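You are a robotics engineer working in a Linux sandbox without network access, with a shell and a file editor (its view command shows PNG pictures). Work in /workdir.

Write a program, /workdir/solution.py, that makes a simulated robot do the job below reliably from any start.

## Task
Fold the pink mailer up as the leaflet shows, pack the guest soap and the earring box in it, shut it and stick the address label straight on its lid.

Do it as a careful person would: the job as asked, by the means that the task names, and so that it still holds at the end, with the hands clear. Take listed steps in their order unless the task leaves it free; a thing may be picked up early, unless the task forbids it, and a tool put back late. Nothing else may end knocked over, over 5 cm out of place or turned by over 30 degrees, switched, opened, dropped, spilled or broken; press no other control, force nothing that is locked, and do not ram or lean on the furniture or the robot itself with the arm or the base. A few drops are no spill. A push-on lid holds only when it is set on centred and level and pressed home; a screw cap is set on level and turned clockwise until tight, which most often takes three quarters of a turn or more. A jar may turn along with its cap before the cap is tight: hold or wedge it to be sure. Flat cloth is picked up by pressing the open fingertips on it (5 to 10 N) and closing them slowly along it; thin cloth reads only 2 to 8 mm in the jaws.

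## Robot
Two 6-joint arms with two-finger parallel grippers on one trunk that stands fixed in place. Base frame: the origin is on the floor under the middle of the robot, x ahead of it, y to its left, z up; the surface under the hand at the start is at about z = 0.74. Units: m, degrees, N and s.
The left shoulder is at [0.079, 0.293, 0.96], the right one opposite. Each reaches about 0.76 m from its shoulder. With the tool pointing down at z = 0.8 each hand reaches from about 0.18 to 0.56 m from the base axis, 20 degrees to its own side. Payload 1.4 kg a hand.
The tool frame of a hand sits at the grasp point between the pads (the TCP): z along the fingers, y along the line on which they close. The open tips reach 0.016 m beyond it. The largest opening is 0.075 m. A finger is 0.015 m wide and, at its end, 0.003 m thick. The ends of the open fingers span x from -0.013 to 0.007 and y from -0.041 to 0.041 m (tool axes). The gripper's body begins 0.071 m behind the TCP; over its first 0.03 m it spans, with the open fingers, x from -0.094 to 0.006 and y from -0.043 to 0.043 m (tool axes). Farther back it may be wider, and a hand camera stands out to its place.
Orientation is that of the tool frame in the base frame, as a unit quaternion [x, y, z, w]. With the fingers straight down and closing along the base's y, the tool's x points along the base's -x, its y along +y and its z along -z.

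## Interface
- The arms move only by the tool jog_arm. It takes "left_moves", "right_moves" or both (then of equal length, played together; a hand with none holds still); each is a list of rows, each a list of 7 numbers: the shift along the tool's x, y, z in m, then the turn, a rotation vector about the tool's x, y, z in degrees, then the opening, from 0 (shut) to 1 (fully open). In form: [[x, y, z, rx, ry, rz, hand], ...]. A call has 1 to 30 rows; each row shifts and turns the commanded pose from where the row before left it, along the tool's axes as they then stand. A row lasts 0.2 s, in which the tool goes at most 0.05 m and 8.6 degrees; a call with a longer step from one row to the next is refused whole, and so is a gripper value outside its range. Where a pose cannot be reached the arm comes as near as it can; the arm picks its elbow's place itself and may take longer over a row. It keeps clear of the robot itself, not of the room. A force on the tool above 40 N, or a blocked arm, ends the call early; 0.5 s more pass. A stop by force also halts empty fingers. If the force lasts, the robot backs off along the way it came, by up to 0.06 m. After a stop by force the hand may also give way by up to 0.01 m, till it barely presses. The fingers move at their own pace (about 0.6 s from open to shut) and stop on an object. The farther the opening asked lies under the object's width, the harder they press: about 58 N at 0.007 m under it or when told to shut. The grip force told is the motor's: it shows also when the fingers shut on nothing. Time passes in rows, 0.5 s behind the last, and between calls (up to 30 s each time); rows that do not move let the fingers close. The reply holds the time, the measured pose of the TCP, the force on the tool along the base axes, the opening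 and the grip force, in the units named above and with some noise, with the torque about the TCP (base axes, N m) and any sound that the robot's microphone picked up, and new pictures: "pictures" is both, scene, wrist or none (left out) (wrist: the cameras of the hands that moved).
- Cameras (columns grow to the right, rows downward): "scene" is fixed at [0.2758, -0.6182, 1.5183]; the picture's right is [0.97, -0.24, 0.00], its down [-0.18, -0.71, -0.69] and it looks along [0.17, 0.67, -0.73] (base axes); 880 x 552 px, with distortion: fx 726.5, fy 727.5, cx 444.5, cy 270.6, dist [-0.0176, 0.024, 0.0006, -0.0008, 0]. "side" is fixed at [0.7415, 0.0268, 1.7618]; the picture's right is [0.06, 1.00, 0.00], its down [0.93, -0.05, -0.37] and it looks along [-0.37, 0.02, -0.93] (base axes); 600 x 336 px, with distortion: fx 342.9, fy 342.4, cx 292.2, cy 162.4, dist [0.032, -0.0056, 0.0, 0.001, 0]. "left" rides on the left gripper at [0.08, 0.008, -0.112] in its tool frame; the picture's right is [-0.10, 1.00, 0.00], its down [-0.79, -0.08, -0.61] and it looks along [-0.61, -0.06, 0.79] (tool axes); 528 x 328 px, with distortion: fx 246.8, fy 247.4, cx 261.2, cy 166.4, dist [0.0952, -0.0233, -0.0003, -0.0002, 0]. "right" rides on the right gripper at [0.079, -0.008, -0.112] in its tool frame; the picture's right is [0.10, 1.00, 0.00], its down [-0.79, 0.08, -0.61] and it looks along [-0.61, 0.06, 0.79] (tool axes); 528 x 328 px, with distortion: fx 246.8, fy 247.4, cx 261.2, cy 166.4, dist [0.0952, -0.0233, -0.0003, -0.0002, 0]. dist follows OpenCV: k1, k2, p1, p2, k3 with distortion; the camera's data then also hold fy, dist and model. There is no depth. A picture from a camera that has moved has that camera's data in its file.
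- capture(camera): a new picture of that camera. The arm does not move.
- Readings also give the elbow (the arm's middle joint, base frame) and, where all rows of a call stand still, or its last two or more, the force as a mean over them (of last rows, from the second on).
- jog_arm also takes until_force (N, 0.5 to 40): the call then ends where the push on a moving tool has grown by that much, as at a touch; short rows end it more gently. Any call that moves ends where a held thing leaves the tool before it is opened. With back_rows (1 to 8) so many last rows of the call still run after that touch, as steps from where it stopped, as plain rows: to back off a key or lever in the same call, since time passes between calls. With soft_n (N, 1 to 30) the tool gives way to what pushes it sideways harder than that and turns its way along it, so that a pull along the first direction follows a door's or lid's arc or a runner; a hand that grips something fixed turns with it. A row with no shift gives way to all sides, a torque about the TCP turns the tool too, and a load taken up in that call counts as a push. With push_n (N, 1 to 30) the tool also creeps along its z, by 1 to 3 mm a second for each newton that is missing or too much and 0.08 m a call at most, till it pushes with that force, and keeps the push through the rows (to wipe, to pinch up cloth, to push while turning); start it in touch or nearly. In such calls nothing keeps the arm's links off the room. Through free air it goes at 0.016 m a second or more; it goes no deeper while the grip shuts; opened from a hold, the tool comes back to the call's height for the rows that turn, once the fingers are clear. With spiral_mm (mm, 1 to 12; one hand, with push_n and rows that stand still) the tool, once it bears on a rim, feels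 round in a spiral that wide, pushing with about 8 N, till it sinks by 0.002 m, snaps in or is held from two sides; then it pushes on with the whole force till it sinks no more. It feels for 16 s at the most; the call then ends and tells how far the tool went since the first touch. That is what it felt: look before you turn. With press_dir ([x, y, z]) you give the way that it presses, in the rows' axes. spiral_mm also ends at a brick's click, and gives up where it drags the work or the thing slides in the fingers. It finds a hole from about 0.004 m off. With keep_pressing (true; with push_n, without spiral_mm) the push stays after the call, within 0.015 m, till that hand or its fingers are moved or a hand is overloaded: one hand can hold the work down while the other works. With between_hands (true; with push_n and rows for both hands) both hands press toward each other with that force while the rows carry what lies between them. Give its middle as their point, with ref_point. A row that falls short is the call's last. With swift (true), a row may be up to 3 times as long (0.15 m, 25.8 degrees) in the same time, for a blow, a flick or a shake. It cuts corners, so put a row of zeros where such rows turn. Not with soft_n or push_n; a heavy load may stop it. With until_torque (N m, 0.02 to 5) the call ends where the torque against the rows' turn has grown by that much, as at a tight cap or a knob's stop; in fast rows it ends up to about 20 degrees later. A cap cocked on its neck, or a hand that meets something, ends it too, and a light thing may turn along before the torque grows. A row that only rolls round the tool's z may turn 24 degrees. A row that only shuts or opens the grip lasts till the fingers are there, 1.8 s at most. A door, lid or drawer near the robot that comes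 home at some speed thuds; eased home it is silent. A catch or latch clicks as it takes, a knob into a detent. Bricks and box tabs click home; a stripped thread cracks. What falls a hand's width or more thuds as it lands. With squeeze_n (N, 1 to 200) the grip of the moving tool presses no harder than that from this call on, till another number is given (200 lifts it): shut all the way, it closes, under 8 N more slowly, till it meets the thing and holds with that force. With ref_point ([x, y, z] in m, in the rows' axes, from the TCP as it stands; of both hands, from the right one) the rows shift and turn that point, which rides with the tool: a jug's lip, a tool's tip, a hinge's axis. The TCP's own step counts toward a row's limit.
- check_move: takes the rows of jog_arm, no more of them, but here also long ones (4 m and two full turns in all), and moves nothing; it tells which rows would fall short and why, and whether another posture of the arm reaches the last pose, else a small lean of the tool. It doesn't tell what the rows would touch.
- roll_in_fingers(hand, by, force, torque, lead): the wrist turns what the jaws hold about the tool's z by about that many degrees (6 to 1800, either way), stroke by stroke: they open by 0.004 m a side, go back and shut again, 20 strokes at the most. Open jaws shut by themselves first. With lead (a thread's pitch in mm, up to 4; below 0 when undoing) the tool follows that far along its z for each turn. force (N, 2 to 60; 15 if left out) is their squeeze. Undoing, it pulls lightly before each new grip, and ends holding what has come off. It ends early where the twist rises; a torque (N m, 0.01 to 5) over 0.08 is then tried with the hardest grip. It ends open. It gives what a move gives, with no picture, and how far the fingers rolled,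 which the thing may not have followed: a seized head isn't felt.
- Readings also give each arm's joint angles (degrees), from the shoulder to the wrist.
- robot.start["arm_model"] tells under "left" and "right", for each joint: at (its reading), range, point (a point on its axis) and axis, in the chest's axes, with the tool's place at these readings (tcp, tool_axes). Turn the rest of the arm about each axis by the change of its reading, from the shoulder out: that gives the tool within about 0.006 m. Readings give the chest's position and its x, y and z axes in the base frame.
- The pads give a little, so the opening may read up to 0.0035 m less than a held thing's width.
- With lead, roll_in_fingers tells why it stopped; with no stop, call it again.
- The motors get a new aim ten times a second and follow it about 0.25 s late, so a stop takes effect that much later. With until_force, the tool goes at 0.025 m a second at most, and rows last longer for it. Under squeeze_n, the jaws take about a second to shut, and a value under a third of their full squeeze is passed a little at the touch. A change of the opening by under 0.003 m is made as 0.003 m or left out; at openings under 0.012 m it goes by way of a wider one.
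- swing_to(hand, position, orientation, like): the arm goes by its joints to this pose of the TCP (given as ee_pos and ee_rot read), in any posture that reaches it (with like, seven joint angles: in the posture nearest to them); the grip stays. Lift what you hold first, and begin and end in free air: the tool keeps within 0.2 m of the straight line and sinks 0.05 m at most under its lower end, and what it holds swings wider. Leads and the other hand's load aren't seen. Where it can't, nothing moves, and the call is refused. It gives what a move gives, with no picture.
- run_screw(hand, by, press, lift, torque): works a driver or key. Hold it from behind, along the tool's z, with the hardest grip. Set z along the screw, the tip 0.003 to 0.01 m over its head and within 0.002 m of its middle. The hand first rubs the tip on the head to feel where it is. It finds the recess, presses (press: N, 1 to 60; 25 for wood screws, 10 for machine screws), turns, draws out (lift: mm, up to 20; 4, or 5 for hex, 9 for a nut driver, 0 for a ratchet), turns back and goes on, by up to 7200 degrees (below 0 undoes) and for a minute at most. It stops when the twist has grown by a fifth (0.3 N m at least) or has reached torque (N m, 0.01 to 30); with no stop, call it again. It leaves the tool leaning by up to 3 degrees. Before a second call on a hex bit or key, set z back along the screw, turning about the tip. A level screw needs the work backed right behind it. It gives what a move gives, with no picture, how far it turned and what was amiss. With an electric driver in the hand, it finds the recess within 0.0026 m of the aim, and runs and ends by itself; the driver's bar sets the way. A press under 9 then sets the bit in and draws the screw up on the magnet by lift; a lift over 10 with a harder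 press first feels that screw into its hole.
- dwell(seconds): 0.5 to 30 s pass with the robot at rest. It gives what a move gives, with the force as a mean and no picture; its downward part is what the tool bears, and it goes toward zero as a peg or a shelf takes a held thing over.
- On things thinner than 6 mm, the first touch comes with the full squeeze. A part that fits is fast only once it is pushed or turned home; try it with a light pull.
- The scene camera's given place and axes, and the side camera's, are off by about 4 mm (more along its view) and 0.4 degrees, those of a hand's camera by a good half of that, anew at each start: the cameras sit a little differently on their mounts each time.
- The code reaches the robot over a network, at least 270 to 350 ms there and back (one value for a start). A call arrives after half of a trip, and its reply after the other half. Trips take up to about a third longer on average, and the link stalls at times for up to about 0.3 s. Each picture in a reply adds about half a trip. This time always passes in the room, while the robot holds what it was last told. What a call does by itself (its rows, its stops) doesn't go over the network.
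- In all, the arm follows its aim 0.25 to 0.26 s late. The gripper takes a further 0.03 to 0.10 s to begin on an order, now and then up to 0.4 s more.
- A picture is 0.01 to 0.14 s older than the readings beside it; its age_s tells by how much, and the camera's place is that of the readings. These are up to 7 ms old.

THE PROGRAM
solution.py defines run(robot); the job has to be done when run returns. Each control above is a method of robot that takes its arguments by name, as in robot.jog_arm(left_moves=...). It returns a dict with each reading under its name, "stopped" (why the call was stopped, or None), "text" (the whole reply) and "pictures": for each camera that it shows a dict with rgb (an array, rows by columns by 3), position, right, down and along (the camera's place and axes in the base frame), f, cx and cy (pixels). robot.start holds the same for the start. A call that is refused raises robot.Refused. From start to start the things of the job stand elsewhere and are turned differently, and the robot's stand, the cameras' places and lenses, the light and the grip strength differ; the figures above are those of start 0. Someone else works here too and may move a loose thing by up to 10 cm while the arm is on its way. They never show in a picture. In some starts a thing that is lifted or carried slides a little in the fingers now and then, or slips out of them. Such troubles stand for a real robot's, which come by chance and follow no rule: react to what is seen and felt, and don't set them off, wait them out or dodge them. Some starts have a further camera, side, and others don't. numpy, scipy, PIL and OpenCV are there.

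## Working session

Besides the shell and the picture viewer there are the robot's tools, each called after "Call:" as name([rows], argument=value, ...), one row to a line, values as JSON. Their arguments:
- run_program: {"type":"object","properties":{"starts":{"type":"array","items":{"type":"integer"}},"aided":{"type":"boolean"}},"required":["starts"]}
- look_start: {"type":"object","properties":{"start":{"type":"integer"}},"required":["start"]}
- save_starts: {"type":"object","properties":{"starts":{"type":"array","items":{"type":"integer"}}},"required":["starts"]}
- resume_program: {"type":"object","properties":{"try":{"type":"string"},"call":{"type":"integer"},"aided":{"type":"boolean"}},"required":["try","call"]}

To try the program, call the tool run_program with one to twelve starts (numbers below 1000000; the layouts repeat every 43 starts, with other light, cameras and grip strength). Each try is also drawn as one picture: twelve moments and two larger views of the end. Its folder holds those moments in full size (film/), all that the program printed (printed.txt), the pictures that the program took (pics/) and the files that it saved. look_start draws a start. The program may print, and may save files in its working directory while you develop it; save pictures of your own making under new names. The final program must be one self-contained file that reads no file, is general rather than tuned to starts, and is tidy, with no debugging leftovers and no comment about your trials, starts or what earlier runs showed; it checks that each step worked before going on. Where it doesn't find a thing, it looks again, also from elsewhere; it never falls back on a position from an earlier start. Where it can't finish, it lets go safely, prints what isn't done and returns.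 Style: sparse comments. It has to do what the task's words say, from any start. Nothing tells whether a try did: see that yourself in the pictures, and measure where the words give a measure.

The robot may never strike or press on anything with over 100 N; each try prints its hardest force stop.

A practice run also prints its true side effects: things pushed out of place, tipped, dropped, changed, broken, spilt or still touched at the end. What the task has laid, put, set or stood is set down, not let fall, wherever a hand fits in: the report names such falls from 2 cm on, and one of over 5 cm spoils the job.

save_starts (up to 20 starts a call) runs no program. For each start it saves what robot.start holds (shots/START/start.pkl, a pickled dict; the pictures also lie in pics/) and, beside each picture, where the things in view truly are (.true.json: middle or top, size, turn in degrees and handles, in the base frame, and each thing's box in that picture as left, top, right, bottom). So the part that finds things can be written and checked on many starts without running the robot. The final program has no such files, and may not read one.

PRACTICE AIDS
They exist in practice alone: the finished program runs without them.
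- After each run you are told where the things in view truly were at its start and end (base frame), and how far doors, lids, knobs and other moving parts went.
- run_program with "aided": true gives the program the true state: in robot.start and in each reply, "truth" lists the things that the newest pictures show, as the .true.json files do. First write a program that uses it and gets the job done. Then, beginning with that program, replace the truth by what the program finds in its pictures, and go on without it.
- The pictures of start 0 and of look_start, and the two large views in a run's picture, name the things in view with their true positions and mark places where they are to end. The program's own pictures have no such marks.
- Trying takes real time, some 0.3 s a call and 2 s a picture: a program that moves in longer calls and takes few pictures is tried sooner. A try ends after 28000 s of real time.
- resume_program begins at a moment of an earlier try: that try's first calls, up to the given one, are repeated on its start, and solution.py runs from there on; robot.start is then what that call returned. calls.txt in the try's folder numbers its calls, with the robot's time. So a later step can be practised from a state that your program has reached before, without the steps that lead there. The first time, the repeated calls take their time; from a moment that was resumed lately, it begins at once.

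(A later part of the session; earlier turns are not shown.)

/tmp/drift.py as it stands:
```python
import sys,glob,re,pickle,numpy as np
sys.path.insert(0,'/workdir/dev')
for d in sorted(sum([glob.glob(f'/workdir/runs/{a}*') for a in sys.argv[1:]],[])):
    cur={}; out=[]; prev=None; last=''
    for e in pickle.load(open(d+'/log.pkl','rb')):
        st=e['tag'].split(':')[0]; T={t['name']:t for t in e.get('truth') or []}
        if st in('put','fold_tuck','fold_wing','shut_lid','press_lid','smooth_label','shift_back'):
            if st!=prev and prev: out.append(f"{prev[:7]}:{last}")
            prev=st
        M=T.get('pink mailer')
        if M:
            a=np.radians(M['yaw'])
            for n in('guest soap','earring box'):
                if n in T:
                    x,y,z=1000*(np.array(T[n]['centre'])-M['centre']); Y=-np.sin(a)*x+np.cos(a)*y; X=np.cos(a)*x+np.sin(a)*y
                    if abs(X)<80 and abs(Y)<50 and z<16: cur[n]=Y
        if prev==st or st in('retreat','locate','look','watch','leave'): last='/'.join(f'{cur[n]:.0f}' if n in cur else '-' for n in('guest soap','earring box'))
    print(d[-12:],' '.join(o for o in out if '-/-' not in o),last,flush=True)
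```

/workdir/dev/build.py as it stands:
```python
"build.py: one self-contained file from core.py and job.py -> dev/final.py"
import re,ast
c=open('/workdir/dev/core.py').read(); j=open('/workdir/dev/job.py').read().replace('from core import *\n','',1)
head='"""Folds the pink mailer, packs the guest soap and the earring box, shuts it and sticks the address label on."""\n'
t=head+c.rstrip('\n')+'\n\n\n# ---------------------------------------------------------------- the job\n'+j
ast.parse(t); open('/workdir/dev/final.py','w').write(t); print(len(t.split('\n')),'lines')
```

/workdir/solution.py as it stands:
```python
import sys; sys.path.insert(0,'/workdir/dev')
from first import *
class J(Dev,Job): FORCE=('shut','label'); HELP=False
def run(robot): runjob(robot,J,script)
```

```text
truly, parts that move: pink mailer right inner wall turns from 90 (shut) to 0 (open) degrees: -0 at the start, -0 to 108.9 on the way, 85.5 at the end; pink mailer right wall top turns from 90 (shut) to 0 (open) degrees: -0 at the start, -0 to 98.8 on the way, 93.8 at the end; pink mailer right outer wall turns from 90 (shut) to 0 (open) degrees: -0 at the start, -0 to 90.4 on the way, 89.6 at the end; pink mailer right front ear turns from 90 (shut) to 0 (open) degrees: -0 at the start, -55.6 to 172 on the way, 89.8 at the end; pink mailer right back ear turns from 90 (shut) to 0 (open) degrees: 0 at the start, 0 to 172 on the way, 89.5 at the end; pink mailer left back ear turns from 90 (shut) to 0 (open) degrees: 0 at the start, 0 to 172 on the way, 89.5 at the end; pink mailer front wall turns from 90 (shut) to 0 (open) degrees: 0 at the start, 0 to 154 on the way, 89.3 at the end; pink mailer left lid wing turns from 90 (shut) to 0 (open) degrees: 0 at the start, -1.2 to 172 on the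 way, 102.3 at the end

start 444: the program ran to its end; ended at 871 s after 282 calls; force stops 1, the hardest at 40 N; side effects: none; picture: runs/074_start444/film.png
truly, at the start (base frame, m): pink mailer middle [0.297, -0.007, 0.741], turned -126.0 degrees; guest soap middle [0.485, 0.228, 0.749], turned -101.0 degrees; pink mailer inside top [0.3, -0.009, 0.743], turned -126.0 degrees; earring box middle [0.32, 0.229, 0.749], turned 180.0 degrees; address label middle [0.365, -0.405, 0.815], turned -56.0 degrees; pink mailer left front ear middle [0.299, 0.131, 0.741], turned to -0.0 degrees (shut 90.0, open 0.0); pink mailer left outer wall middle [0.37, 0.093, 0.741], turned to -0.0 degrees (shut 90.0, open 0.0); pink mailer left wall top middle [0.39, 0.12, 0.741], turned to -0.0 degrees (shut 90.0, open 0.0); pink mailer right back ear middle [0.295, -0.145, 0.741], turned to 0.0 degrees (shut 90.0, open 0.0); pink mailer left inner wall middle [0.41, 0.147, 0.741], turned to -0.0 degrees (shut 90.0, open 0.0); pink mailer front wall middle [0.231, 0.041, 0.741], turned to 0.0 degrees (shut 90.0, open 0.0); pink mailer right lid wing middle [0.366, -0.187, 0.741], turned to 0.0 degrees (shut 90.0, open 0.0); pink mailer right outer wall middle [0.223, -0.107, 0.741], turned to -0.0 degrees (shut 90.0, open 0.0); pink mailer left back ear middle [0.428, 0.036, 0.741], turned to 0.0 degrees (shut 90.0, open 0.0); pink mailer back wall middle [0.363, -0.056, 0.741], turned to -0.0 degrees (shut 90.0, open 0.0); pink mailer right wall top middle [0.203, -0.134, 0.741], turned to -0.0 degrees (shut 90.0, open 0.0)
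truly, at the end (base frame, m): pink mailer middle [0.421, 0.008, 0.741], turned -41.0 degrees; pink mailer inside top [0.424, 0.011, 0.743], turned -41.0 degrees; earring box middle [0.447, -0.005, 0.752], turned -41.0 degrees; address label middle [0.433, -0.005, 0.802], turned -40.0 degrees; pink mailer left wall top middle [0.353, 0.067, 0.803], turned to 81.4 degrees (shut 90.0, open 0.0); pink mailer left back ear middle [0.372, 0.088, 0.77], turned to 89.5 degrees (shut 90.0, open 0.0); pink mailer left outer wall middle [0.351, 0.069, 0.772], turned to 89.6 degrees (shut 90.0, open 0.0); pink mailer left lid wing middle [0.364, 0.06, 0.778], turned to 101.9 degrees (shut 90.0, open 0.0); pink mailer left inner wall middle [0.356, 0.065, 0.774], turned to 97.8 degrees (shut 90.0, open 0.0); pink mailer left front ear middle [0.334, 0.045, 0.771], turned to 89.8 degrees (shut 90.0, open 0.0); pink mailer front wall middle [0.387, -0.031, 0.772], turned to 89.2 degrees (shut 90.0, open 0.0); pink mailer tuck flap middle [0.389, -0.029, 0.771], turned to 88.1 degrees (shut 90.0, open 0.0); pink mailer right wall top middle [0.489, -0.051, 0.802], turned to 93.6 degrees (shut 90.0, open 0.0); pink mailer right front ear middle [0.47, -0.073, 0.771], turned to 89.7 degrees (shut 90.0, open 0.0); pink mailer lid middle [0.421, 0.008, 0.8], turned to 91.5 degrees (shut 90.0, open 0.0); pink mailer back wall middle [0.454, 0.046, 0.772], turned to 91.2 degrees (shut 90.0, open 0.0)
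truly, parts that move: pink mailer left front ear turns from 90 (shut) to 0 (open) degrees: -0 at the start, -39.2 to 172 on the way, 89.8 at the end; pink mailer left outer wall turns from 90 (shut) to 0 (open) degrees: -0 at the start, -0 to 90.5 on the way, 89.6 at the end; pink mailer left wall top turns from 90 (shut) to 0 (open) degrees: -0 at the start, -0.1 to 98.3 on the way, 81.4 at the end; pink mailer right back ear turns from 90 (shut) to 0 (open) degrees: 0 at the start, 0 to 172 on the way, 89.5 at the end; pink mailer left inner wall turns from 90 (shut) to 0 (open) degrees: -0 at the start, -0 to 111.5 on the way, 97.8 at the end; pink mailer front wall turns from 90 (shut) to 0 (open) degrees: 0 at the start, 0 to 149.6 on the way, 89.2 at the end; pink mailer right lid wing turns from 90 (shut) to 0 (open) degrees: 0 at the start, -0.3 to 172 on the way, 103.1 at the end; pink mailer right outer wall turns from 90 (shut) to 0 (open) degrees: -0 at the start, -0 to 90.4 on the way, 89.6 at the end
```

```bash
cd /workdir; for d in runs/074_*; do echo "== $d"; grep -h "TROUBLE\|STOP\|FAILED\|label miss" $d/log.txt | cut -c1-220; tail -3 $d/printed.txt | cut -c1-200; done; python3 /tmp/lab.py 074; python3 /tmp/drift.py 074
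```

```text
== runs/074_start419
114 381s watch:259 r[81.3 24.5 27.1] F[-1  0  1] w24.2 M(-1,12,-0) LBE=90 LFE=90 LI=99 LT=82 LW=90 RBE=90 RFE=91 RI=64 RT=97 RW=89 RWg=-1 STOP row 4 (right hand): the held thing left the tool; the commanded 
TROUBLE the label is not where it was ['apply_label:1493', 'take_label:1405']
   label miss [ 2.1 -1.2  0. ] 103.19638327174125 54
== runs/074_start420
   label miss [2.  4.4 0. ] 100.80107048528724 49
== runs/074_start422
   label miss [1.4 4.  0. ] 99.75297481706558 61
== runs/074_start423
   label miss [0.5 2.3 0. ] 105.79625692043203 46
== runs/074_start424
   label miss [ 1.3 -1.9  0. ] 103.57102243928347 52
== runs/074_start425
   label miss [-0.2 -1.2  0. ] 102.91236550709588 46
== runs/074_start426
TROUBLE the front wall did not come up ['fold_front:454']
   label miss [0.8 3.1 0. ] 103.2053273310863 58
== runs/074_start427
   label miss [0.9 1.1 0. ] 101.01169003173231 46
== runs/074_start429
   label miss [-0.8 -3.9  0. ] 103.79659299906092 52
== runs/074_start431
21 56s retreat:309 l[-201.8  -41.6  165. ] F[ 1  0 -1] w0.0 r[198.6 -30.8 167.2] F[-1  0 -2] w0.0 M(15,-7,-4) LBE=0 LFE=-0 LI=0 LT=-0 LW=0 RBE=0 RFE=0 RI=0 RT=0 RW=0 STOP row 13 (right hand): the arm was blocked; the com
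   label miss [-0.8  2.9  0. ] 102.87587448941866 48
== runs/074_start438
   label miss [ 2.9 -7.7  0. ] 109.77590652420035 30
== runs/074_start444
63 234s fold_front_ear:511 l[-43.7  20.7   9.2] F[ 0 -1  2] w0.0 r[ 55.4 -50.1  30.8] F[0 0 0] w7.4 M(-4,9,1) B=24 F=89 LBE=90 LFE=94 LT=-0 LW=0 RBE=90 RFE=172 RI=-0 RT=0 RW=0 STOP row 4 (left hand): the force on the too
TROUBLE stopped in row 4 (left hand): the force on the tool passed its limit at 40 N (the readings are from after the  ['fold_front_ear:511', 'run:272', 'play:861']
TROUBLE a flap is out of reach ['crease_side:480', 'stance:338']
   label miss [-0.1  1.4  0. ] 103.59593449409253 48
419 z[ 0.   0.9 -0.4] x1 Merr1,2 (4,-3,-2)tip-1,3 (4,-2,-2)tip-0,3 (2,-2,-2)tip-2,3 (3,1,2)tip-2,4 (2,-0,1) (2,-1,1)
420 z[-0.3  0.9 -0.4] x-1 Merr1,1 (1,-0,3)tip-7,1 (1,-0,4)tip-7,1 (-2,-1,1)tip-10,-3 (-3,1,0)tip-9,-3 (-3,-1,-1) (-3,-1,0)
422 z[-0.3  0.9 -0.4] x-1 Merr1,-1 (2,-2,3)tip-2,3 (3,-1,3)tip-2,1 (2,-1,1)tip-2,-1 (1,2,-1)tip-3,-1 (2,2,-1) (2,1,-1)
423 z[ 0.3  0.9 -0.4] x1 Merr4,2 (3,-4,-4)tip3,2 (1,-2,-4)tip4,2 (2,-2,-3)tip2,-0 (2,1,0)tip3,0 (2,1,-1) (2,0,-1)
424 z[ 0.   0.9 -0.5] x1 Merr1,3 (2,-7,-3)tip-0,2 (4,-7,-3)tip1,0 (1,-1,0)tip-1,3 (2,1,1)tip-2,2 (2,0,1) (1,-1,1)
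425 z[-0.5  0.8 -0.3] x-1 Merr1,2 (-1,-3,3)tip-8,-2 (-0,-3,2)tip-8,-1 (-1,-2,0)tip-7,-1 (-1,2,-1)tip-7,-0 (-2,1,-2) (-0,0,-2)
426 z[-0.3  0.9 -0.4] x-1 Merr1,1 (2,-2,3)tip-5,2 (3,-0,3)tip-6,3 (-0,-1,1)tip-6,-1 (-1,1,-1)tip-6,-1 (-1,1,-1) (-0,0,-1)
427 z[-0.3  0.9 -0.4] x-1 Merr2,-1 (1,-3,3)tip-4,-0 (1,-1,3)tip-4,-0 (-0,1,1)tip-5,0 (-2,4,-1)tip-6,-0 (-1,3,-1) (-1,2,-1)
429 z[ 0.   0.9 -0.5] x1 Merr2,1 (2,-10,-4)tip-2,1 (1,-8,-4)tip-2,-0 (1,-0,-1)tip-2,5 (2,3,0)tip-1,6 (2,2,0) (2,2,0)
431 z[ 0.3  0.9 -0.4] x1 Merr6,-0 (1,-2,-3)tip3,2 (-4,-1,-3)tip2,2 (-2,-0,-1)tip3,-0 (-2,1,0)tip3,-1 (-2,-0,0) (-2,-0,0)
438 z[ 0.7  0.6 -0.4] x1 Merr2,-0 (-4,-11,-8)tip1,-1 (-5,-10,-8)tip1,-0 (2,-3,-7)tip3,5 (-1,1,-4)tip-1,6 (2,1,1) (-1,-4,1)
444 z[-0.3  0.9 -0.4] x-1 Merr1,0 (-2,-3,6)tip-6,0 (-1,-3,5)tip-5,-0 (-3,-3,3)tip-5,-2 (-3,-1,1)tip-6,-2 (-2,-2,1) (-2,-2,1)
074_start419 put:12/6 fold_tu:9/4 fold_wi:11/5 shut_li:9/4 press_l:9/4 9/4
074_start420 put:8/15 fold_tu:7/13 fold_wi:5/12 shut_li:5/13 press_l:5/13 5/13
074_start422 put:11/11 fold_tu:9/10 fold_wi:9/10 shut_li:8/9 press_l:7/10 7/10
074_start423 put:11/10 fold_tu:11/8 fold_wi:9/8 shut_li:9/8 press_l:10/9 10/9
074_start424 put:13/14 fold_tu:9/8 fold_wi:9/7 shut_li:7/7 press_l:7/7 7/7
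074_start425 put:4/8 fold_tu:3/7 fold_wi:2/5 shut_li:-5/3 press_l:-6/3 -6/3
074_start426 put:8/9 fold_tu:7/8 fold_wi:6/8 shut_li:4/7 press_l:3/8 3/8
074_start427 put:10/14 fold_tu:8/12 fold_wi:7/13 shut_li:7/14 press_l:7/14 7/14
074_start429 put:14/7 fold_tu:11/5 fold_wi:11/4 shut_li:12/4 press_l:12/4 12/4
074_start431 put:9/8 fold_tu:9/7 fold_wi:8/7 shut_li:8/6 press_l:8/9 8/9
074_start438 put:7/6 fold_tu:4/3 fold_wi:2/2 shut_li:1/2 press_l:2/3 2/3
074_start444 put:12/10 fold_tu:11/9 fold_wi:11/9 shut_li:8/8 press_l:8/7 8/7
```

```bash
cd /workdir && python3 dev/show.py 074_start431 17-24 | cut -c1-600; python3 dev/show.py 074_start444 58-72 | cut -c1-600; grep STOP runs/074_start431/log.txt runs/074_start444/log.txt runs/074_start419/log.txt| cut -c200-900
```

```text
== 074_start431

17 48s locate:244 l[-197 27 3] F[3 -1 6] w0 r[85 187 14] F[-1 4 9] w0 M(24,-5,-5)  | see 0.86 0.2s [-5 11  1]
20 52s slide:1145 l[-206 22 15] F[0 0 -2] w0 r[75 183 23] F[-1 4 -1] w0 M(15,-7,-4) 
21 56s retreat:309 M(15,-7,-4) STOP row 13 (right hand): the arm was blocked; the commanded pose is 
22 58s retreat:309 M(15,-7,-4) 
23 59s settle:870 l[-202 -41 165] F[1 2 0] w0 r[202 -35 172] F[1 -3 -1] w0 M(15,-7,-4) 
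24 60s settle:870 l[-202 -41 165] F[0 1 0] w0 r[203 -36 170] F[-1 2 2] w0 M(15,-7,-4) 
== 074_start444

58 208s fold_front_ear:511 l[-54 -47 31] F[-1 1 -1] w9 r[56 -34 8] F[4 1 16] w0 M(-5,12,1) F=86 LFE=172
59 211s fold_front_ear:516 l[-111 -45 85] F[0 -1 -3] w46 r[56 -34 7] F[5 -1 23] w0 M(-5,12,1) F=76 LFE=98
60 215s retreat:309 M(-5,12,-1,t21)  | seeF 0.90 0.6s [ 0 -1  0]
61 220s watch:259 l[-46 15 6] F[-2 -1 23] w0 r[202 -23 167] F[1 -2 -1] w0 M(-6,7,0) LFE=94 | see 0.74 0.0s [ 0 -1  0]
62 232s fold_front_ear:508 r[59 -46 31] F[1 1 1] w22 M(-5,9,1) F=85 RFE=153
63 234s fold_front_ear:511 l[-44 21 9] F[0 -1 2] w0 r[55 -50 31] F[0 0 0] w7 M(-4,9,1) STOP row 4 L at 40 F=89 RFE=172
TROUBLE stopped in row 4 (left hand): the force on the tool passed its limit at 40 N (the readings a
64 235s retreat:306 r[56 -50 31] F[0 1 0] w30 M(-10,4,-2) F=87 RFE=142
65 238s retreat:309 M(-3,-9,0,t22) F=76 RFE=96
66 240s settle:870 l[-197 -55 167] F[0 3 0] w0 r[201 -23 166] F[-1 1 -1] w0 M(-3,-9,0,t22) 
67 241s settle:870 l[-197 -55 167] F[1 4 0] w0 r[201 -22 167] F[1 -2 -3] w0 M(-3,-9,0,t22)  | seeF 0.86 0.6s [1 0 0]
70 246s watch:259 l[-196 -53 167] F[0 2 1] w0 r[26 82 5] F[-1 0 14] w0 M(-6,11,1,t23) B=22 | see 0.87 0.0s [1 0 0]
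71 253s crease_side:484 l[-80 22 153] F[-1 -5 -2] w75 M(-5,12,0,t23) LI=6 LT=7 LW=74 RW=3
72 255s crease_side:486 l[-173 25 155] F[2 -2 -2] w74 M(-5,12,0,t24) B=24 LI=1 LT=1
w 13 (right hand): the arm was blocked; the commanded pose is 
=0 STOP row 4 (left hand): the force on the tool passed its limit at 40 
hing left the tool; the commanded 
```

```bash
cd /workdir && python3 dev/build.py && cp dev/final.py solution.py && cp dev/final.py dev/final_075.py && python3 -c "import solution" && grep -n "#" solution.py; python3 -m pyflakes solution.py 2>&1 | head; grep -n "print(\|open(\|pickle\|truth" solution.py; head -30 solution.py
```

```text
2477 lines
11:# Lengths are in mm and angles in degrees. The mailer's frame has its origin on the table under
12:# the middle of the base, X to the right and Y toward the lid.
126:# ---------------------------------------------------------------- the blank
229:# Silhouette of an open finger (tool frame): its outer edge, then the far edge of its inner face.
237:# ---------------------------------------------------------------- pictures
508:# ---------------------------------------------------------------- arms
734:# ---------------------------------------------------------------- moving
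950:# ---------------------------------------------------------------- the job
954:# Things are gripped a little before their middle, so that they reach the back wall while the hand stays off the lid.
956:# Width between the jaws, length and height; and places in the mailer.
966:# Places on the flat blank for the fingertips that slide it.
974:# For each part of the work: where the blank or a low part of a hand comes, the least x that leaves
975:# the hands room before the robot's base, and the mailer's turn.
1407:        # A crease sets the more, the farther and the longer it is bent.
1442:            # The fingers' taper keeps the wall from leaning in, where its ear would catch on the side flap.
1458:        # The pinch turns the mailer a little, so the pinning fingertip has to be able to slip.
1544:                # The fingers that hold the back wall may stand in a front ear's way.
1700:        # If the push is too light for the crease, the fingertip slides down the flap and lags behind.
1824:        # The finger on the lid keeps it down while the other one lets the flap go.
2185:            # From afar the robot's white arm looks much like it.
2310:        # Fingers whose broad side points over the lid come to rest on it unless they are rolled, which skews the label.
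2357:        # The lower finger goes in under the label's edge.
python3.13: No module named pyflakes
1128:        print(f"trying again: {trouble}")
1275:                print(f"drawing the hands back: {trouble}")
2469:            print(f"{undone[0]}: {trouble}")
2472:        print("Not done:", "; ".join(undone))
2474:        print("The mailer is packed, shut and labelled.")
2476:        print("Not certain:", doubt)
"""Folds the pink mailer, packs the guest soap and the earring box, shuts it and sticks the address label on."""
import itertools
import re

import cv2
import numpy as np
from scipy.ndimage import grey_erosion, map_coordinates
from scipy.optimize import least_squares
from scipy.spatial.transform import Rotation

# Lengths are in mm and angles in degrees. The mailer's frame has its origin on the table under
# the middle of the base, X to the right and Y toward the lid.
HANDS = ("left", "right")
OTHER = {"left": "right", "right": "left"}
SIDE = {"left": -1, "right": 1}
TABLE = 740.0
X, Y, Z = np.eye(3)
OPEN = 75.0
CARD = 3.0
NEAR, FAR = 170, 760


class Trouble(Exception):
    pass


class Unreachable(Trouble):
    pass
```

Call:
run_program(starts=[473,476,477,478,479,480,482,483,484,486,488,489])

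```text
start 473: the program ran to its end; ended at 745 s after 239 calls; force stops 0; side effects: none; picture: runs/075_start473/film.png
truly, at the start (base frame, m): pink mailer middle [0.386, -0.06, 0.741], turned -70.0 degrees; guest soap middle [0.367, 0.275, 0.749], turned 19.0 degrees; pink mailer inside top [0.39, -0.059, 0.743], turned -70.0 degrees; earring box middle [0.305, 0.379, 0.749], turned 116.0 degrees; address label middle [0.536, -0.235, 0.815], turned -65.0 degrees; pink mailer front wall middle [0.309, -0.089, 0.741], turned to 0.0 degrees (shut 90.0, open 0.0); pink mailer right front ear middle [0.35, -0.194, 0.741], turned to -0.0 degrees (shut 90.0, open 0.0); pink mailer left inner wall middle [0.319, 0.119, 0.741], turned to -0.0 degrees (shut 90.0, open 0.0); pink mailer left wall top middle [0.331, 0.088, 0.741], turned to -0.0 degrees (shut 90.0, open 0.0); pink mailer right outer wall middle [0.429, -0.176, 0.741], turned to -0.0 degrees (shut 90.0, open 0.0); pink mailer left front ear middle [0.271, 0.017, 0.741], turned to -0.0 degrees (shut 90.0, open 0.0); pink mailer left outer wall middle [0.343, 0.056, 0.741], turned to -0.0 degrees (shut 90.0, open 0.0); pink mailer right wall top middle [0.441, -0.208, 0.741], turned to -0.0 degrees (shut 90.0, open 0.0); pink mailer back wall middle [0.463, -0.032, 0.741], turned to -0.0 degrees (shut 90.0, open 0.0); pink mailer left back ear middle [0.422, 0.073, 0.741], turned to 0.0 degrees (shut 90.0, open 0.0); pink mailer right inner wall middle [0.452, -0.239, 0.741], turned to -0.0 degrees (shut 90.0, open 0.0)
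truly, at the end (base frame, m): pink mailer middle [0.417, 0.01, 0.741], turned -27.0 degrees; guest soap middle [0.385, 0.032, 0.752], turned 64.0 degrees; pink mailer inside top [0.419, 0.014, 0.743], turned -27.0 degrees; earring box middle [0.444, 0.006, 0.752], turned -116.0 degrees; address label middle [0.434, 0.003, 0.802], turned -27.0 degrees; pink mailer left wall top middle [0.337, 0.051, 0.803], turned to 81.8 degrees (shut 90.0, open 0.0); pink mailer left back ear middle [0.349, 0.076, 0.77], turned to 89.5 degrees (shut 90.0, open 0.0); pink mailer left lid wing middle [0.349, 0.046, 0.778], turned to 102.2 degrees (shut 90.0, open 0.0); pink mailer left outer wall middle [0.334, 0.052, 0.772], turned to 89.6 degrees (shut 90.0, open 0.0); pink mailer left inner wall middle [0.34, 0.049, 0.774], turned to 97.5 degrees (shut 90.0, open 0.0); pink mailer front wall middle [0.394, -0.036, 0.772], turned to 89.3 degrees (shut 90.0, open 0.0); pink mailer tuck flap middle [0.395, -0.034, 0.771], turned to 88.1 degrees (shut 90.0, open 0.0); pink mailer back wall middle [0.44, 0.056, 0.772], turned to 91.2 degrees (shut 90.0, open 0.0); pink mailer lid middle [0.418, 0.01, 0.8], turned to 91.5 degrees (shut 90.0, open 0.0); pink mailer left front ear middle [0.324, 0.024, 0.771], turned to 89.6 degrees (shut 90.0, open 0.0); pink mailer right wall top middle [0.498, -0.03, 0.802], turned to 93.7 degrees (shut 90.0, open 0.0)
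truly, parts that move: pink mailer front wall turns from 90 (shut) to 0 (open) degrees: 0 at the start, 0 to 155.2 on the way, 89.3 at the end; pink mailer right front ear turns from 90 (shut) to 0 (open) degrees: -0 at the start, -59.6 to 172 on the way, 89.6 at the end; pink mailer left inner wall turns from 90 (shut) to 0 (open) degrees: -0 at the start, -0 to 110.6 on the way, 97.5 at the end; pink mailer left wall top turns from 90 (shut) to 0 (open) degrees: -0 at the start, -0 to 99.1 on the way, 81.8 at the end; pink mailer right outer wall turns from 90 (shut) to 0 (open) degrees: -0 at the start, -0 to 90.4 on the way, 89.6 at the end; pink mailer left front ear turns from 90 (shut) to 0 (open) degrees: -0 at the start, -59.6 to 172 on the way, 89.6 at the end; pink mailer left outer wall turns from 90 (shut) to 0 (open) degrees: -0 at the start, -0 to 90.4 on the way, 89.6 at the end; pink mailer right wall top turns from 90 (shut) to 0 (open) degrees: -0 at the start, -0.2 to 98.2 on the way, 93.7 at the end
The mailer is packed, shut and labelled.

start 476: the program ran to its end; ended at 862 s after 275 calls; force stops 0; side effects: none; picture: runs/075_start476/film.png
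truly, at the start (base frame, m): pink mailer middle [0.505, 0.099, 0.741], turned 38.0 degrees; guest soap middle [0.6, 0.377, 0.749], turned 169.0 degrees; pink mailer inside top [0.503, 0.102, 0.743], turned 38.0 degrees; earring box middle [0.363, 0.381, 0.749], turned -165.0 degrees; address label middle [0.454, -0.205, 0.815], turned -116.0 degrees; pink mailer tuck flap middle [0.359, 0.288, 0.741], turned to -0.0 degrees (shut 90.0, open 0.0); pink mailer left lid wing middle [0.323, 0.163, 0.741], turned to 0.0 degrees (shut 90.0, open 0.0); pink mailer lid middle [0.406, 0.227, 0.741], turned to -0.0 degrees (shut 90.0, open 0.0); pink mailer left inner wall middle [0.355, -0.018, 0.741], turned to -0.0 degrees (shut 90.0, open 0.0); pink mailer left back ear middle [0.367, 0.094, 0.741], turned to 0.0 degrees (shut 90.0, open 0.0); pink mailer back wall middle [0.455, 0.164, 0.741], turned to -0.0 degrees (shut 90.0, open 0.0); pink mailer left wall top middle [0.381, 0.002, 0.741], turned to -0.0 degrees (shut 90.0, open 0.0); pink mailer right lid wing middle [0.488, 0.291, 0.741], turned to 0.0 degrees (shut 90.0, open 0.0); pink mailer left outer wall middle [0.408, 0.023, 0.741], turned to -0.0 degrees (shut 90.0, open 0.0); pink mailer left front ear middle [0.466, -0.034, 0.741], turned to -0.0 degrees (shut 90.0, open 0.0); pink mailer right back ear middle [0.545, 0.232, 0.741], turned to 0.0 degrees (shut 90.0, open 0.0)
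truly, at the end (base frame, m): pink mailer middle [0.436, 0.112, 0.741], turned -95.0 degrees; guest soap middle [0.438, 0.141, 0.752], turned 178.0 degrees; pink mailer inside top [0.44, 0.111, 0.743], turned -95.0 degrees; earring box middle [0.435, 0.075, 0.752], turned 176.0 degrees; address label middle [0.429, 0.087, 0.802], turned -95.0 degrees; pink mailer right wall top middle [0.428, 0.022, 0.802], turned to 94.0 degrees (shut 90.0, open 0.0); pink mailer left wall top middle [0.443, 0.202, 0.803], turned to 81.6 degrees (shut 90.0, open 0.0); pink mailer right front ear middle [0.398, 0.025, 0.771], turned to 89.5 degrees (shut 90.0, open 0.0); pink mailer right outer wall middle [0.427, 0.019, 0.772], turned to 89.6 degrees (shut 90.0, open 0.0); pink mailer left front ear middle [0.414, 0.204, 0.771], turned to 89.5 degrees (shut 90.0, open 0.0); pink mailer right inner wall middle [0.428, 0.026, 0.772], turned to 85.4 degrees (shut 90.0, open 0.0); pink mailer right lid wing middle [0.43, 0.035, 0.778], turned to 103.3 degrees (shut 90.0, open 0.0); pink mailer left outer wall middle [0.444, 0.205, 0.772], turned to 89.6 degrees (shut 90.0, open 0.0); pink mailer left inner wall middle [0.443, 0.198, 0.774], turned to 97.7 degrees (shut 90.0, open 0.0); pink mailer left lid wing middle [0.444, 0.189, 0.778], turned to 102.0 degrees (shut 90.0, open 0.0); pink mailer right back ear middle [0.456, 0.019, 0.77], turned to 89.5 degrees (shut 90.0, open 0.0)
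truly, parts that move: pink mailer tuck flap turns from 90 (shut) to 0 (open) degrees: -0 at the start, -0 to 121.7 on the way, 88.1 at the end; pink mailer left lid wing turns from 90 (shut) to 0 (open) degrees: 0 at the start, 0 to 172 on the way, 102 at the end; pink mailer lid turns from 90 (shut) to 0 (open) degrees: -0 at the start, -0.7 to 91.5 on the way, 91.5 at the end; pink mailer left inner wall turns from 90 (shut) to 0 (open) degrees: -0 at the start, -0 to 110.3 on the way, 97.7 at the end; pink mailer left back ear turns from 90 (shut) to 0 (open) degrees: 0 at the start, 0 to 172 on the way, 89.5 at the end; pink mailer back wall turns from 90 (shut) to 0 (open) degrees: -0 at the start, -0.1 to 91.6 on the way, 91.2 at the end; pink mailer left wall top turns from 90 (shut) to 0 (open) degrees: -0 at the start, -0.1 to 98.5 on the way, 81.6 at the end; pink mailer right lid wing turns from 90 (shut) to 0 (open) degrees: 0 at the start, 0 to 172 on the way, 103.3 at the end
trying again: a place is out of reach
trying again: a place is out of reach
The mailer is packed, shut and labelled.

start 477: the program ran to its end; ended at 716 s after 229 calls; force stops 0; side effects: none; picture: runs/075_start477/film.png
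truly, at the start (base frame, m): pink mailer middle [0.468, 0.057, 0.741], turned -105.0 degrees; guest soap middle [0.55, 0.389, 0.749], turned 145.0 degrees; pink mailer inside top [0.472, 0.056, 0.743], turned -105.0 degrees; earring box middle [0.404, 0.296, 0.749], turned -113.0 degrees; address label middle [0.543, -0.255, 0.815], turned -104.0 degrees; pink mailer right front ear middle [0.362, -0.031, 0.741], turned to -0.0 degrees (shut 90.0, open 0.0); pink mailer right wall top middle [0.429, -0.095, 0.741], turned to -0.0 degrees (shut 90.0, open 0.0); pink mailer right outer wall middle [0.437, -0.063, 0.741], turned to -0.0 degrees (shut 90.0, open 0.0); pink mailer right inner wall middle [0.42, -0.127, 0.741], turned to -0.0 degrees (shut 90.0, open 0.0); pink mailer front wall middle [0.389, 0.078, 0.741], turned to 0.0 degrees (shut 90.0, open 0.0); pink mailer left front ear middle [0.418, 0.186, 0.741], turned to -0.0 degrees (shut 90.0, open 0.0); pink mailer left outer wall middle [0.499, 0.177, 0.741], turned to -0.0 degrees (shut 90.0, open 0.0); pink mailer left wall top middle [0.508, 0.21, 0.741], turned to -0.0 degrees (shut 90.0, open 0.0); pink mailer left inner wall middle [0.516, 0.242, 0.741], turned to -0.0 degrees (shut 90.0, open 0.0); pink mailer right back ear middle [0.518, -0.072, 0.741], turned to 0.0 degrees (shut 90.0, open 0.0); pink mailer back wall middle [0.548, 0.037, 0.741], turned to -0.0 degrees (shut 90.0, open 0.0)
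truly, at the end (base frame, m): pink mailer middle [0.453, 0.042, 0.741], turned -90.0 degrees; guest soap middle [0.458, 0.08, 0.752], turned -180.0 degrees; pink mailer inside top [0.457, 0.042, 0.743], turned -90.0 degrees; earring box middle [0.461, 0.016, 0.752], turned -90.0 degrees; address label middle [0.455, 0.019, 0.802], turned -89.0 degrees; pink mailer left wall top middle [0.452, 0.133, 0.803], turned to 82.1 degrees (shut 90.0, open 0.0); pink mailer right wall top middle [0.453, -0.048, 0.802], turned to 93.4 degrees (shut 90.0, open 0.0); pink mailer left front ear middle [0.423, 0.132, 0.771], turned to 89.5 degrees (shut 90.0, open 0.0); pink mailer right front ear middle [0.423, -0.048, 0.771], turned to 89.4 degrees (shut 90.0, open 0.0); pink mailer left outer wall middle [0.452, 0.136, 0.772], turned to 89.6 degrees (shut 90.0, open 0.0); pink mailer right outer wall middle [0.453, -0.051, 0.772], turned to 89.6 degrees (shut 90.0, open 0.0); pink mailer left inner wall middle [0.452, 0.129, 0.774], turned to 97.1 degrees (shut 90.0, open 0.0); pink mailer left lid wing middle [0.454, 0.12, 0.778], turned to 101.9 degrees (shut 90.0, open 0.0); pink mailer right inner wall middle [0.453, -0.044, 0.772], turned to 85.9 degrees (shut 90.0, open 0.0); pink mailer right lid wing middle [0.454, -0.035, 0.778], turned to 103.1 degrees (shut 90.0, open 0.0); pink mailer left back ear middle [0.481, 0.132, 0.77], turned to 89.5 degrees (shut 90.0, open 0.0)
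truly, parts that move: pink mailer right front ear turns from 90 (shut) to 0 (open) degrees: -0 at the start, -39.7 to 172 on the way, 89.4 at the end; pink mailer right wall top turns from 90 (shut) to 0 (open) degrees: -0 at the start, -0.1 to 99 on the way, 93.4 at the end; pink mailer right outer wall turns from 90 (shut) to 0 (open) degrees: -0 at the start, -0 to 90.5 on the way, 89.6 at the end; pink mailer right inner wall turns from 90 (shut) to 0 (open) degrees: -0 at the start, -0 to 110.6 on the way, 85.9 at the end; pink mailer front wall turns from 90 (shut) to 0 (open) degrees: 0 at the start, 0 to 149.7 on the way, 89.3 at the end; pink mailer left front ear turns from 90 (shut) to 0 (open) degrees: -0 at the start, -39.7 to 172 on the way, 89.5 at the end; pink mailer left outer wall turns from 90 (shut) to 0 (open) degrees: -0 at the start, -0 to 90.4 on the way, 89.6 at the end; pink mailer left wall top turns from 90 (shut) to 0 (open) degrees: -0 at the start, -0.1 to 98.8 on the way, 82.1 at the end
The mailer is packed, shut and labelled.

start 478: the program ran to its end; ended at 818 s after 261 calls; force stops 0; side effects: none; picture: runs/075_start478/film.png
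truly, at the start (base frame, m): pink mailer middle [0.338, 0.148, 0.741], turned -45.0 degrees; guest soap middle [0.392, 0.49, 0.749], turned 5.0 degrees; pink mailer inside top [0.341, 0.151, 0.743], turned -45.0 degrees; earring box middle [0.482, 0.453, 0.749], turned 119.0 degrees; address label middle [0.526, -0.151, 0.815], turned -92.0 degrees; pink mailer front wall middle [0.28, 0.09, 0.741], turned to 0.0 degrees (shut 90.0, open 0.0); pink mailer right front ear middle [0.361, 0.012, 0.741], turned to -0.0 degrees (shut 90.0, open 0.0); pink mailer left lid wing middle [0.378, 0.337, 0.741], turned to 0.0 degrees (shut 90.0, open 0.0); pink mailer left front ear middle [0.201, 0.17, 0.741], turned to -0.0 degrees (shut 90.0, open 0.0); pink mailer left back ear middle [0.314, 0.285, 0.741], turned to 0.0 degrees (shut 90.0, open 0.0); pink mailer right outer wall middle [0.426, 0.061, 0.741], turned to -0.0 degrees (shut 90.0, open 0.0); pink mailer left inner wall middle [0.202, 0.282, 0.741], turned to -0.0 degrees (shut 90.0, open 0.0); pink mailer right wall top middle [0.45, 0.037, 0.741], turned to -0.0 degrees (shut 90.0, open 0.0); pink mailer left wall top middle [0.225, 0.259, 0.741], turned to -0.0 degrees (shut 90.0, open 0.0); pink mailer left outer wall middle [0.25, 0.235, 0.741], turned to -0.0 degrees (shut 90.0, open 0.0); pink mailer right inner wall middle [0.474, 0.014, 0.741], turned to -0.0 degrees (shut 90.0, open 0.0)
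truly, at the end (base frame, m): pink mailer middle [0.458, 0.086, 0.741], turned -90.0 degrees; guest soap middle [0.461, 0.123, 0.752], turned 1.0 degrees; pink mailer inside top [0.462, 0.086, 0.743], turned -90.0 degrees; earring box middle [0.46, 0.06, 0.752], turned 179.0 degrees; address label middle [0.459, 0.064, 0.802], turned -90.0 degrees; pink mailer left wall top middle [0.459, 0.176, 0.803], turned to 80.2 degrees (shut 90.0, open 0.0); pink mailer right wall top middle [0.458, -0.004, 0.802], turned to 93.6 degrees (shut 90.0, open 0.0); pink mailer left front ear middle [0.429, 0.176, 0.771], turned to 89.5 degrees (shut 90.0, open 0.0); pink mailer left outer wall middle [0.459, 0.179, 0.772], turned to 89.6 degrees (shut 90.0, open 0.0); pink mailer right outer wall middle [0.458, -0.008, 0.772], turned to 89.6 degrees (shut 90.0, open 0.0); pink mailer left inner wall middle [0.459, 0.172, 0.774], turned to 99.0 degrees (shut 90.0, open 0.0); pink mailer left lid wing middle [0.46, 0.163, 0.778], turned to 102.0 degrees (shut 90.0, open 0.0); pink mailer right inner wall middle [0.458, 0.0, 0.772], turned to 85.7 degrees (shut 90.0, open 0.0); pink mailer right lid wing middle [0.459, 0.009, 0.778], turned to 103.1 degrees (shut 90.0, open 0.0); pink mailer left back ear middle [0.487, 0.176, 0.77], turned to 89.5 degrees (shut 90.0, open 0.0); pink mailer right back ear middle [0.486, -0.004, 0.77], turned to 89.5 degrees (shut 90.0, open 0.0)
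truly, parts that move: pink mailer front wall turns from 90 (shut) to 0 (open) degrees: 0 at the start, 0 to 148.8 on the way, 89.3 at the end; pink mailer right front ear turns from 90 (shut) to 0 (open) degrees: -0 at the start, -36 to 172 on the way, 89.4 at the end; pink mailer left lid wing turns from 90 (shut) to 0 (open) degrees: 0 at the start, 0 to 172 on the way, 102 at the end; pink mailer left front ear turns from 90 (shut) to 0 (open) degrees: -0 at the start, -36 to 172 on the way, 89.5 at the end; pink mailer left back ear turns from 90 (shut) to 0 (open) degrees: 0 at the start, 0 to 172 on the way, 89.5 at the end; pink mailer right outer wall turns from 90 (shut) to 0 (open) degrees: -0 at the start, -0 to 90.5 on the way, 89.6 at the end; pink mailer left inner wall turns from 90 (shut) to 0 (open) degrees: -0 at the start, -0 to 111.1 on the way, 99 at the end; pink mailer right wall top turns from 90 (shut) to 0 (open) degrees: -0 at the start, -0.2 to 98.2 on the way, 93.6 at the end
trying again: the guest soap slipped out of the fingers
trying again: the fingers missed the label
The mailer is packed, shut and labelled.

start 479: the program ran to its end; ended at 716 s after 232 calls; force stops 0; side effects: none; picture: runs/075_start479/film.png
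truly, at the start (base frame, m): pink mailer middle [0.46, 0.02, 0.741], turned -66.0 degrees; guest soap middle [0.545, 0.398, 0.749], turned 137.0 degrees; pink mailer inside top [0.464, 0.021, 0.743], turned -66.0 degrees; earring box middle [0.434, 0.327, 0.749], turned -9.0 degrees; address label middle [0.409, -0.36, 0.815], turned -68.0 degrees; pink mailer front wall middle [0.385, -0.014, 0.741], turned to 0.0 degrees (shut 90.0, open 0.0); pink mailer left front ear middle [0.341, 0.09, 0.741], turned to -0.0 degrees (shut 90.0, open 0.0); pink mailer right front ear middle [0.432, -0.116, 0.741], turned to -0.0 degrees (shut 90.0, open 0.0); pink mailer left outer wall middle [0.41, 0.133, 0.741], turned to -0.0 degrees (shut 90.0, open 0.0); pink mailer right outer wall middle [0.51, -0.094, 0.741], turned to -0.0 degrees (shut 90.0, open 0.0); pink mailer left wall top middle [0.396, 0.164, 0.741], turned to -0.0 degrees (shut 90.0, open 0.0); pink mailer right wall top middle [0.524, -0.125, 0.741], turned to -0.0 degrees (shut 90.0, open 0.0); pink mailer left inner wall middle [0.383, 0.194, 0.741], turned to -0.0 degrees (shut 90.0, open 0.0); pink mailer right inner wall middle [0.537, -0.155, 0.741], turned to -0.0 degrees (shut 90.0, open 0.0); pink mailer back wall middle [0.535, 0.053, 0.741], turned to -0.0 degrees (shut 90.0, open 0.0); pink mailer left back ear middle [0.488, 0.155, 0.741], turned to 0.0 degrees (shut 90.0, open 0.0)
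truly, at the end (base frame, m): pink mailer middle [0.413, 0.01, 0.741], turned -40.0 degrees; guest soap middle [0.388, 0.039, 0.752], turned -129.0 degrees; pink mailer inside top [0.415, 0.013, 0.743], turned -40.0 degrees; earring box middle [0.439, 0.001, 0.752], turned 49.0 degrees; address label middle [0.425, -0.002, 0.802], turned -39.0 degrees; pink mailer left wall top middle [0.344, 0.068, 0.803], turned to 81.9 degrees (shut 90.0, open 0.0); pink mailer left back ear middle [0.362, 0.09, 0.77], turned to 89.5 degrees (shut 90.0, open 0.0); pink mailer left outer wall middle [0.341, 0.071, 0.772], turned to 89.6 degrees (shut 90.0, open 0.0); pink mailer left lid wing middle [0.354, 0.061, 0.778], turned to 101.7 degrees (shut 90.0, open 0.0); pink mailer left inner wall middle [0.347, 0.066, 0.774], turned to 97.4 degrees (shut 90.0, open 0.0); pink mailer left front ear middle [0.325, 0.046, 0.771], turned to 89.7 degrees (shut 90.0, open 0.0); pink mailer front wall middle [0.379, -0.029, 0.772], turned to 89.2 degrees (shut 90.0, open 0.0); pink mailer tuck flap middle [0.381, -0.027, 0.771], turned to 88.1 degrees (shut 90.0, open 0.0); pink mailer right front ear middle [0.463, -0.07, 0.771], turned to 89.6 degrees (shut 90.0, open 0.0); pink mailer right wall top middle [0.482, -0.048, 0.802], turned to 93.5 degrees (shut 90.0, open 0.0); pink mailer lid middle [0.413, 0.011, 0.8], turned to 91.5 degrees (shut 90.0, open 0.0)
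truly, parts that move: pink mailer front wall turns from 90 (shut) to 0 (open) degrees: 0 at the start, 0 to 148.7 on the way, 89.2 at the end; pink mailer left front ear turns from 90 (shut) to 0 (open) degrees: -0 at the start, -35.4 to 172 on the way, 89.7 at the end; pink mailer right front ear turns from 90 (shut) to 0 (open) degrees: -0 at the start, -35.4 to 172 on the way, 89.6 at the end; pink mailer left outer wall turns from 90 (shut) to 0 (open) degrees: -0 at the start, -0 to 90.4 on the way, 89.6 at the end; pink mailer right outer wall turns from 90 (shut) to 0 (open) degrees: -0 at the start, -0 to 90.4 on the way, 89.6 at the end; pink mailer left wall top turns from 90 (shut) to 0 (open) degrees: -0 at the start, -0.1 to 98.8 on the way, 81.9 at the end; pink mailer right wall top turns from 90 (shut) to 0 (open) degrees: -0 at the start, -0.1 to 99 on the way, 93.5 at the end; pink mailer left inner wall turns from 90 (shut) to 0 (open) degrees: -0 at the start, -0 to 111.3 on the way, 97.4 at the end
The mailer is packed, shut and labelled.

start 480: the program ran to its end; ended at 864 s after 284 calls; force stops 0; side effects: none; picture: runs/075_start480/film.png
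truly, at the start (base frame, m): pink mailer middle [0.439, 0.033, 0.741], turned 141.0 degrees; guest soap middle [0.363, 0.273, 0.749], turned 34.0 degrees; pink mailer inside top [0.436, 0.03, 0.743], turned 141.0 degrees; earring box middle [0.466, 0.284, 0.749], turned 28.0 degrees; address label middle [0.463, -0.277, 0.815], turned -122.0 degrees; pink mailer lid middle [0.336, -0.092, 0.741], turned to -0.0 degrees (shut 90.0, open 0.0); pink mailer tuck flap middle [0.288, -0.152, 0.741], turned to -0.0 degrees (shut 90.0, open 0.0); pink mailer right front ear middle [0.403, 0.167, 0.741], turned to -0.0 degrees (shut 90.0, open 0.0); pink mailer right wall top middle [0.317, 0.133, 0.741], turned to -0.0 degrees (shut 90.0, open 0.0); pink mailer right inner wall middle [0.291, 0.154, 0.741], turned to -0.0 degrees (shut 90.0, open 0.0); pink mailer right outer wall middle [0.343, 0.112, 0.741], turned to -0.0 degrees (shut 90.0, open 0.0); pink mailer right lid wing middle [0.255, -0.026, 0.741], turned to 0.0 degrees (shut 90.0, open 0.0); pink mailer back wall middle [0.387, -0.03, 0.741], turned to -0.0 degrees (shut 90.0, open 0.0); pink mailer left lid wing middle [0.417, -0.158, 0.741], turned to 0.0 degrees (shut 90.0, open 0.0); pink mailer right back ear middle [0.301, 0.042, 0.741], turned to 0.0 degrees (shut 90.0, open 0.0); pink mailer left back ear middle [0.475, -0.1, 0.741], turned to 0.0 degrees (shut 90.0, open 0.0)
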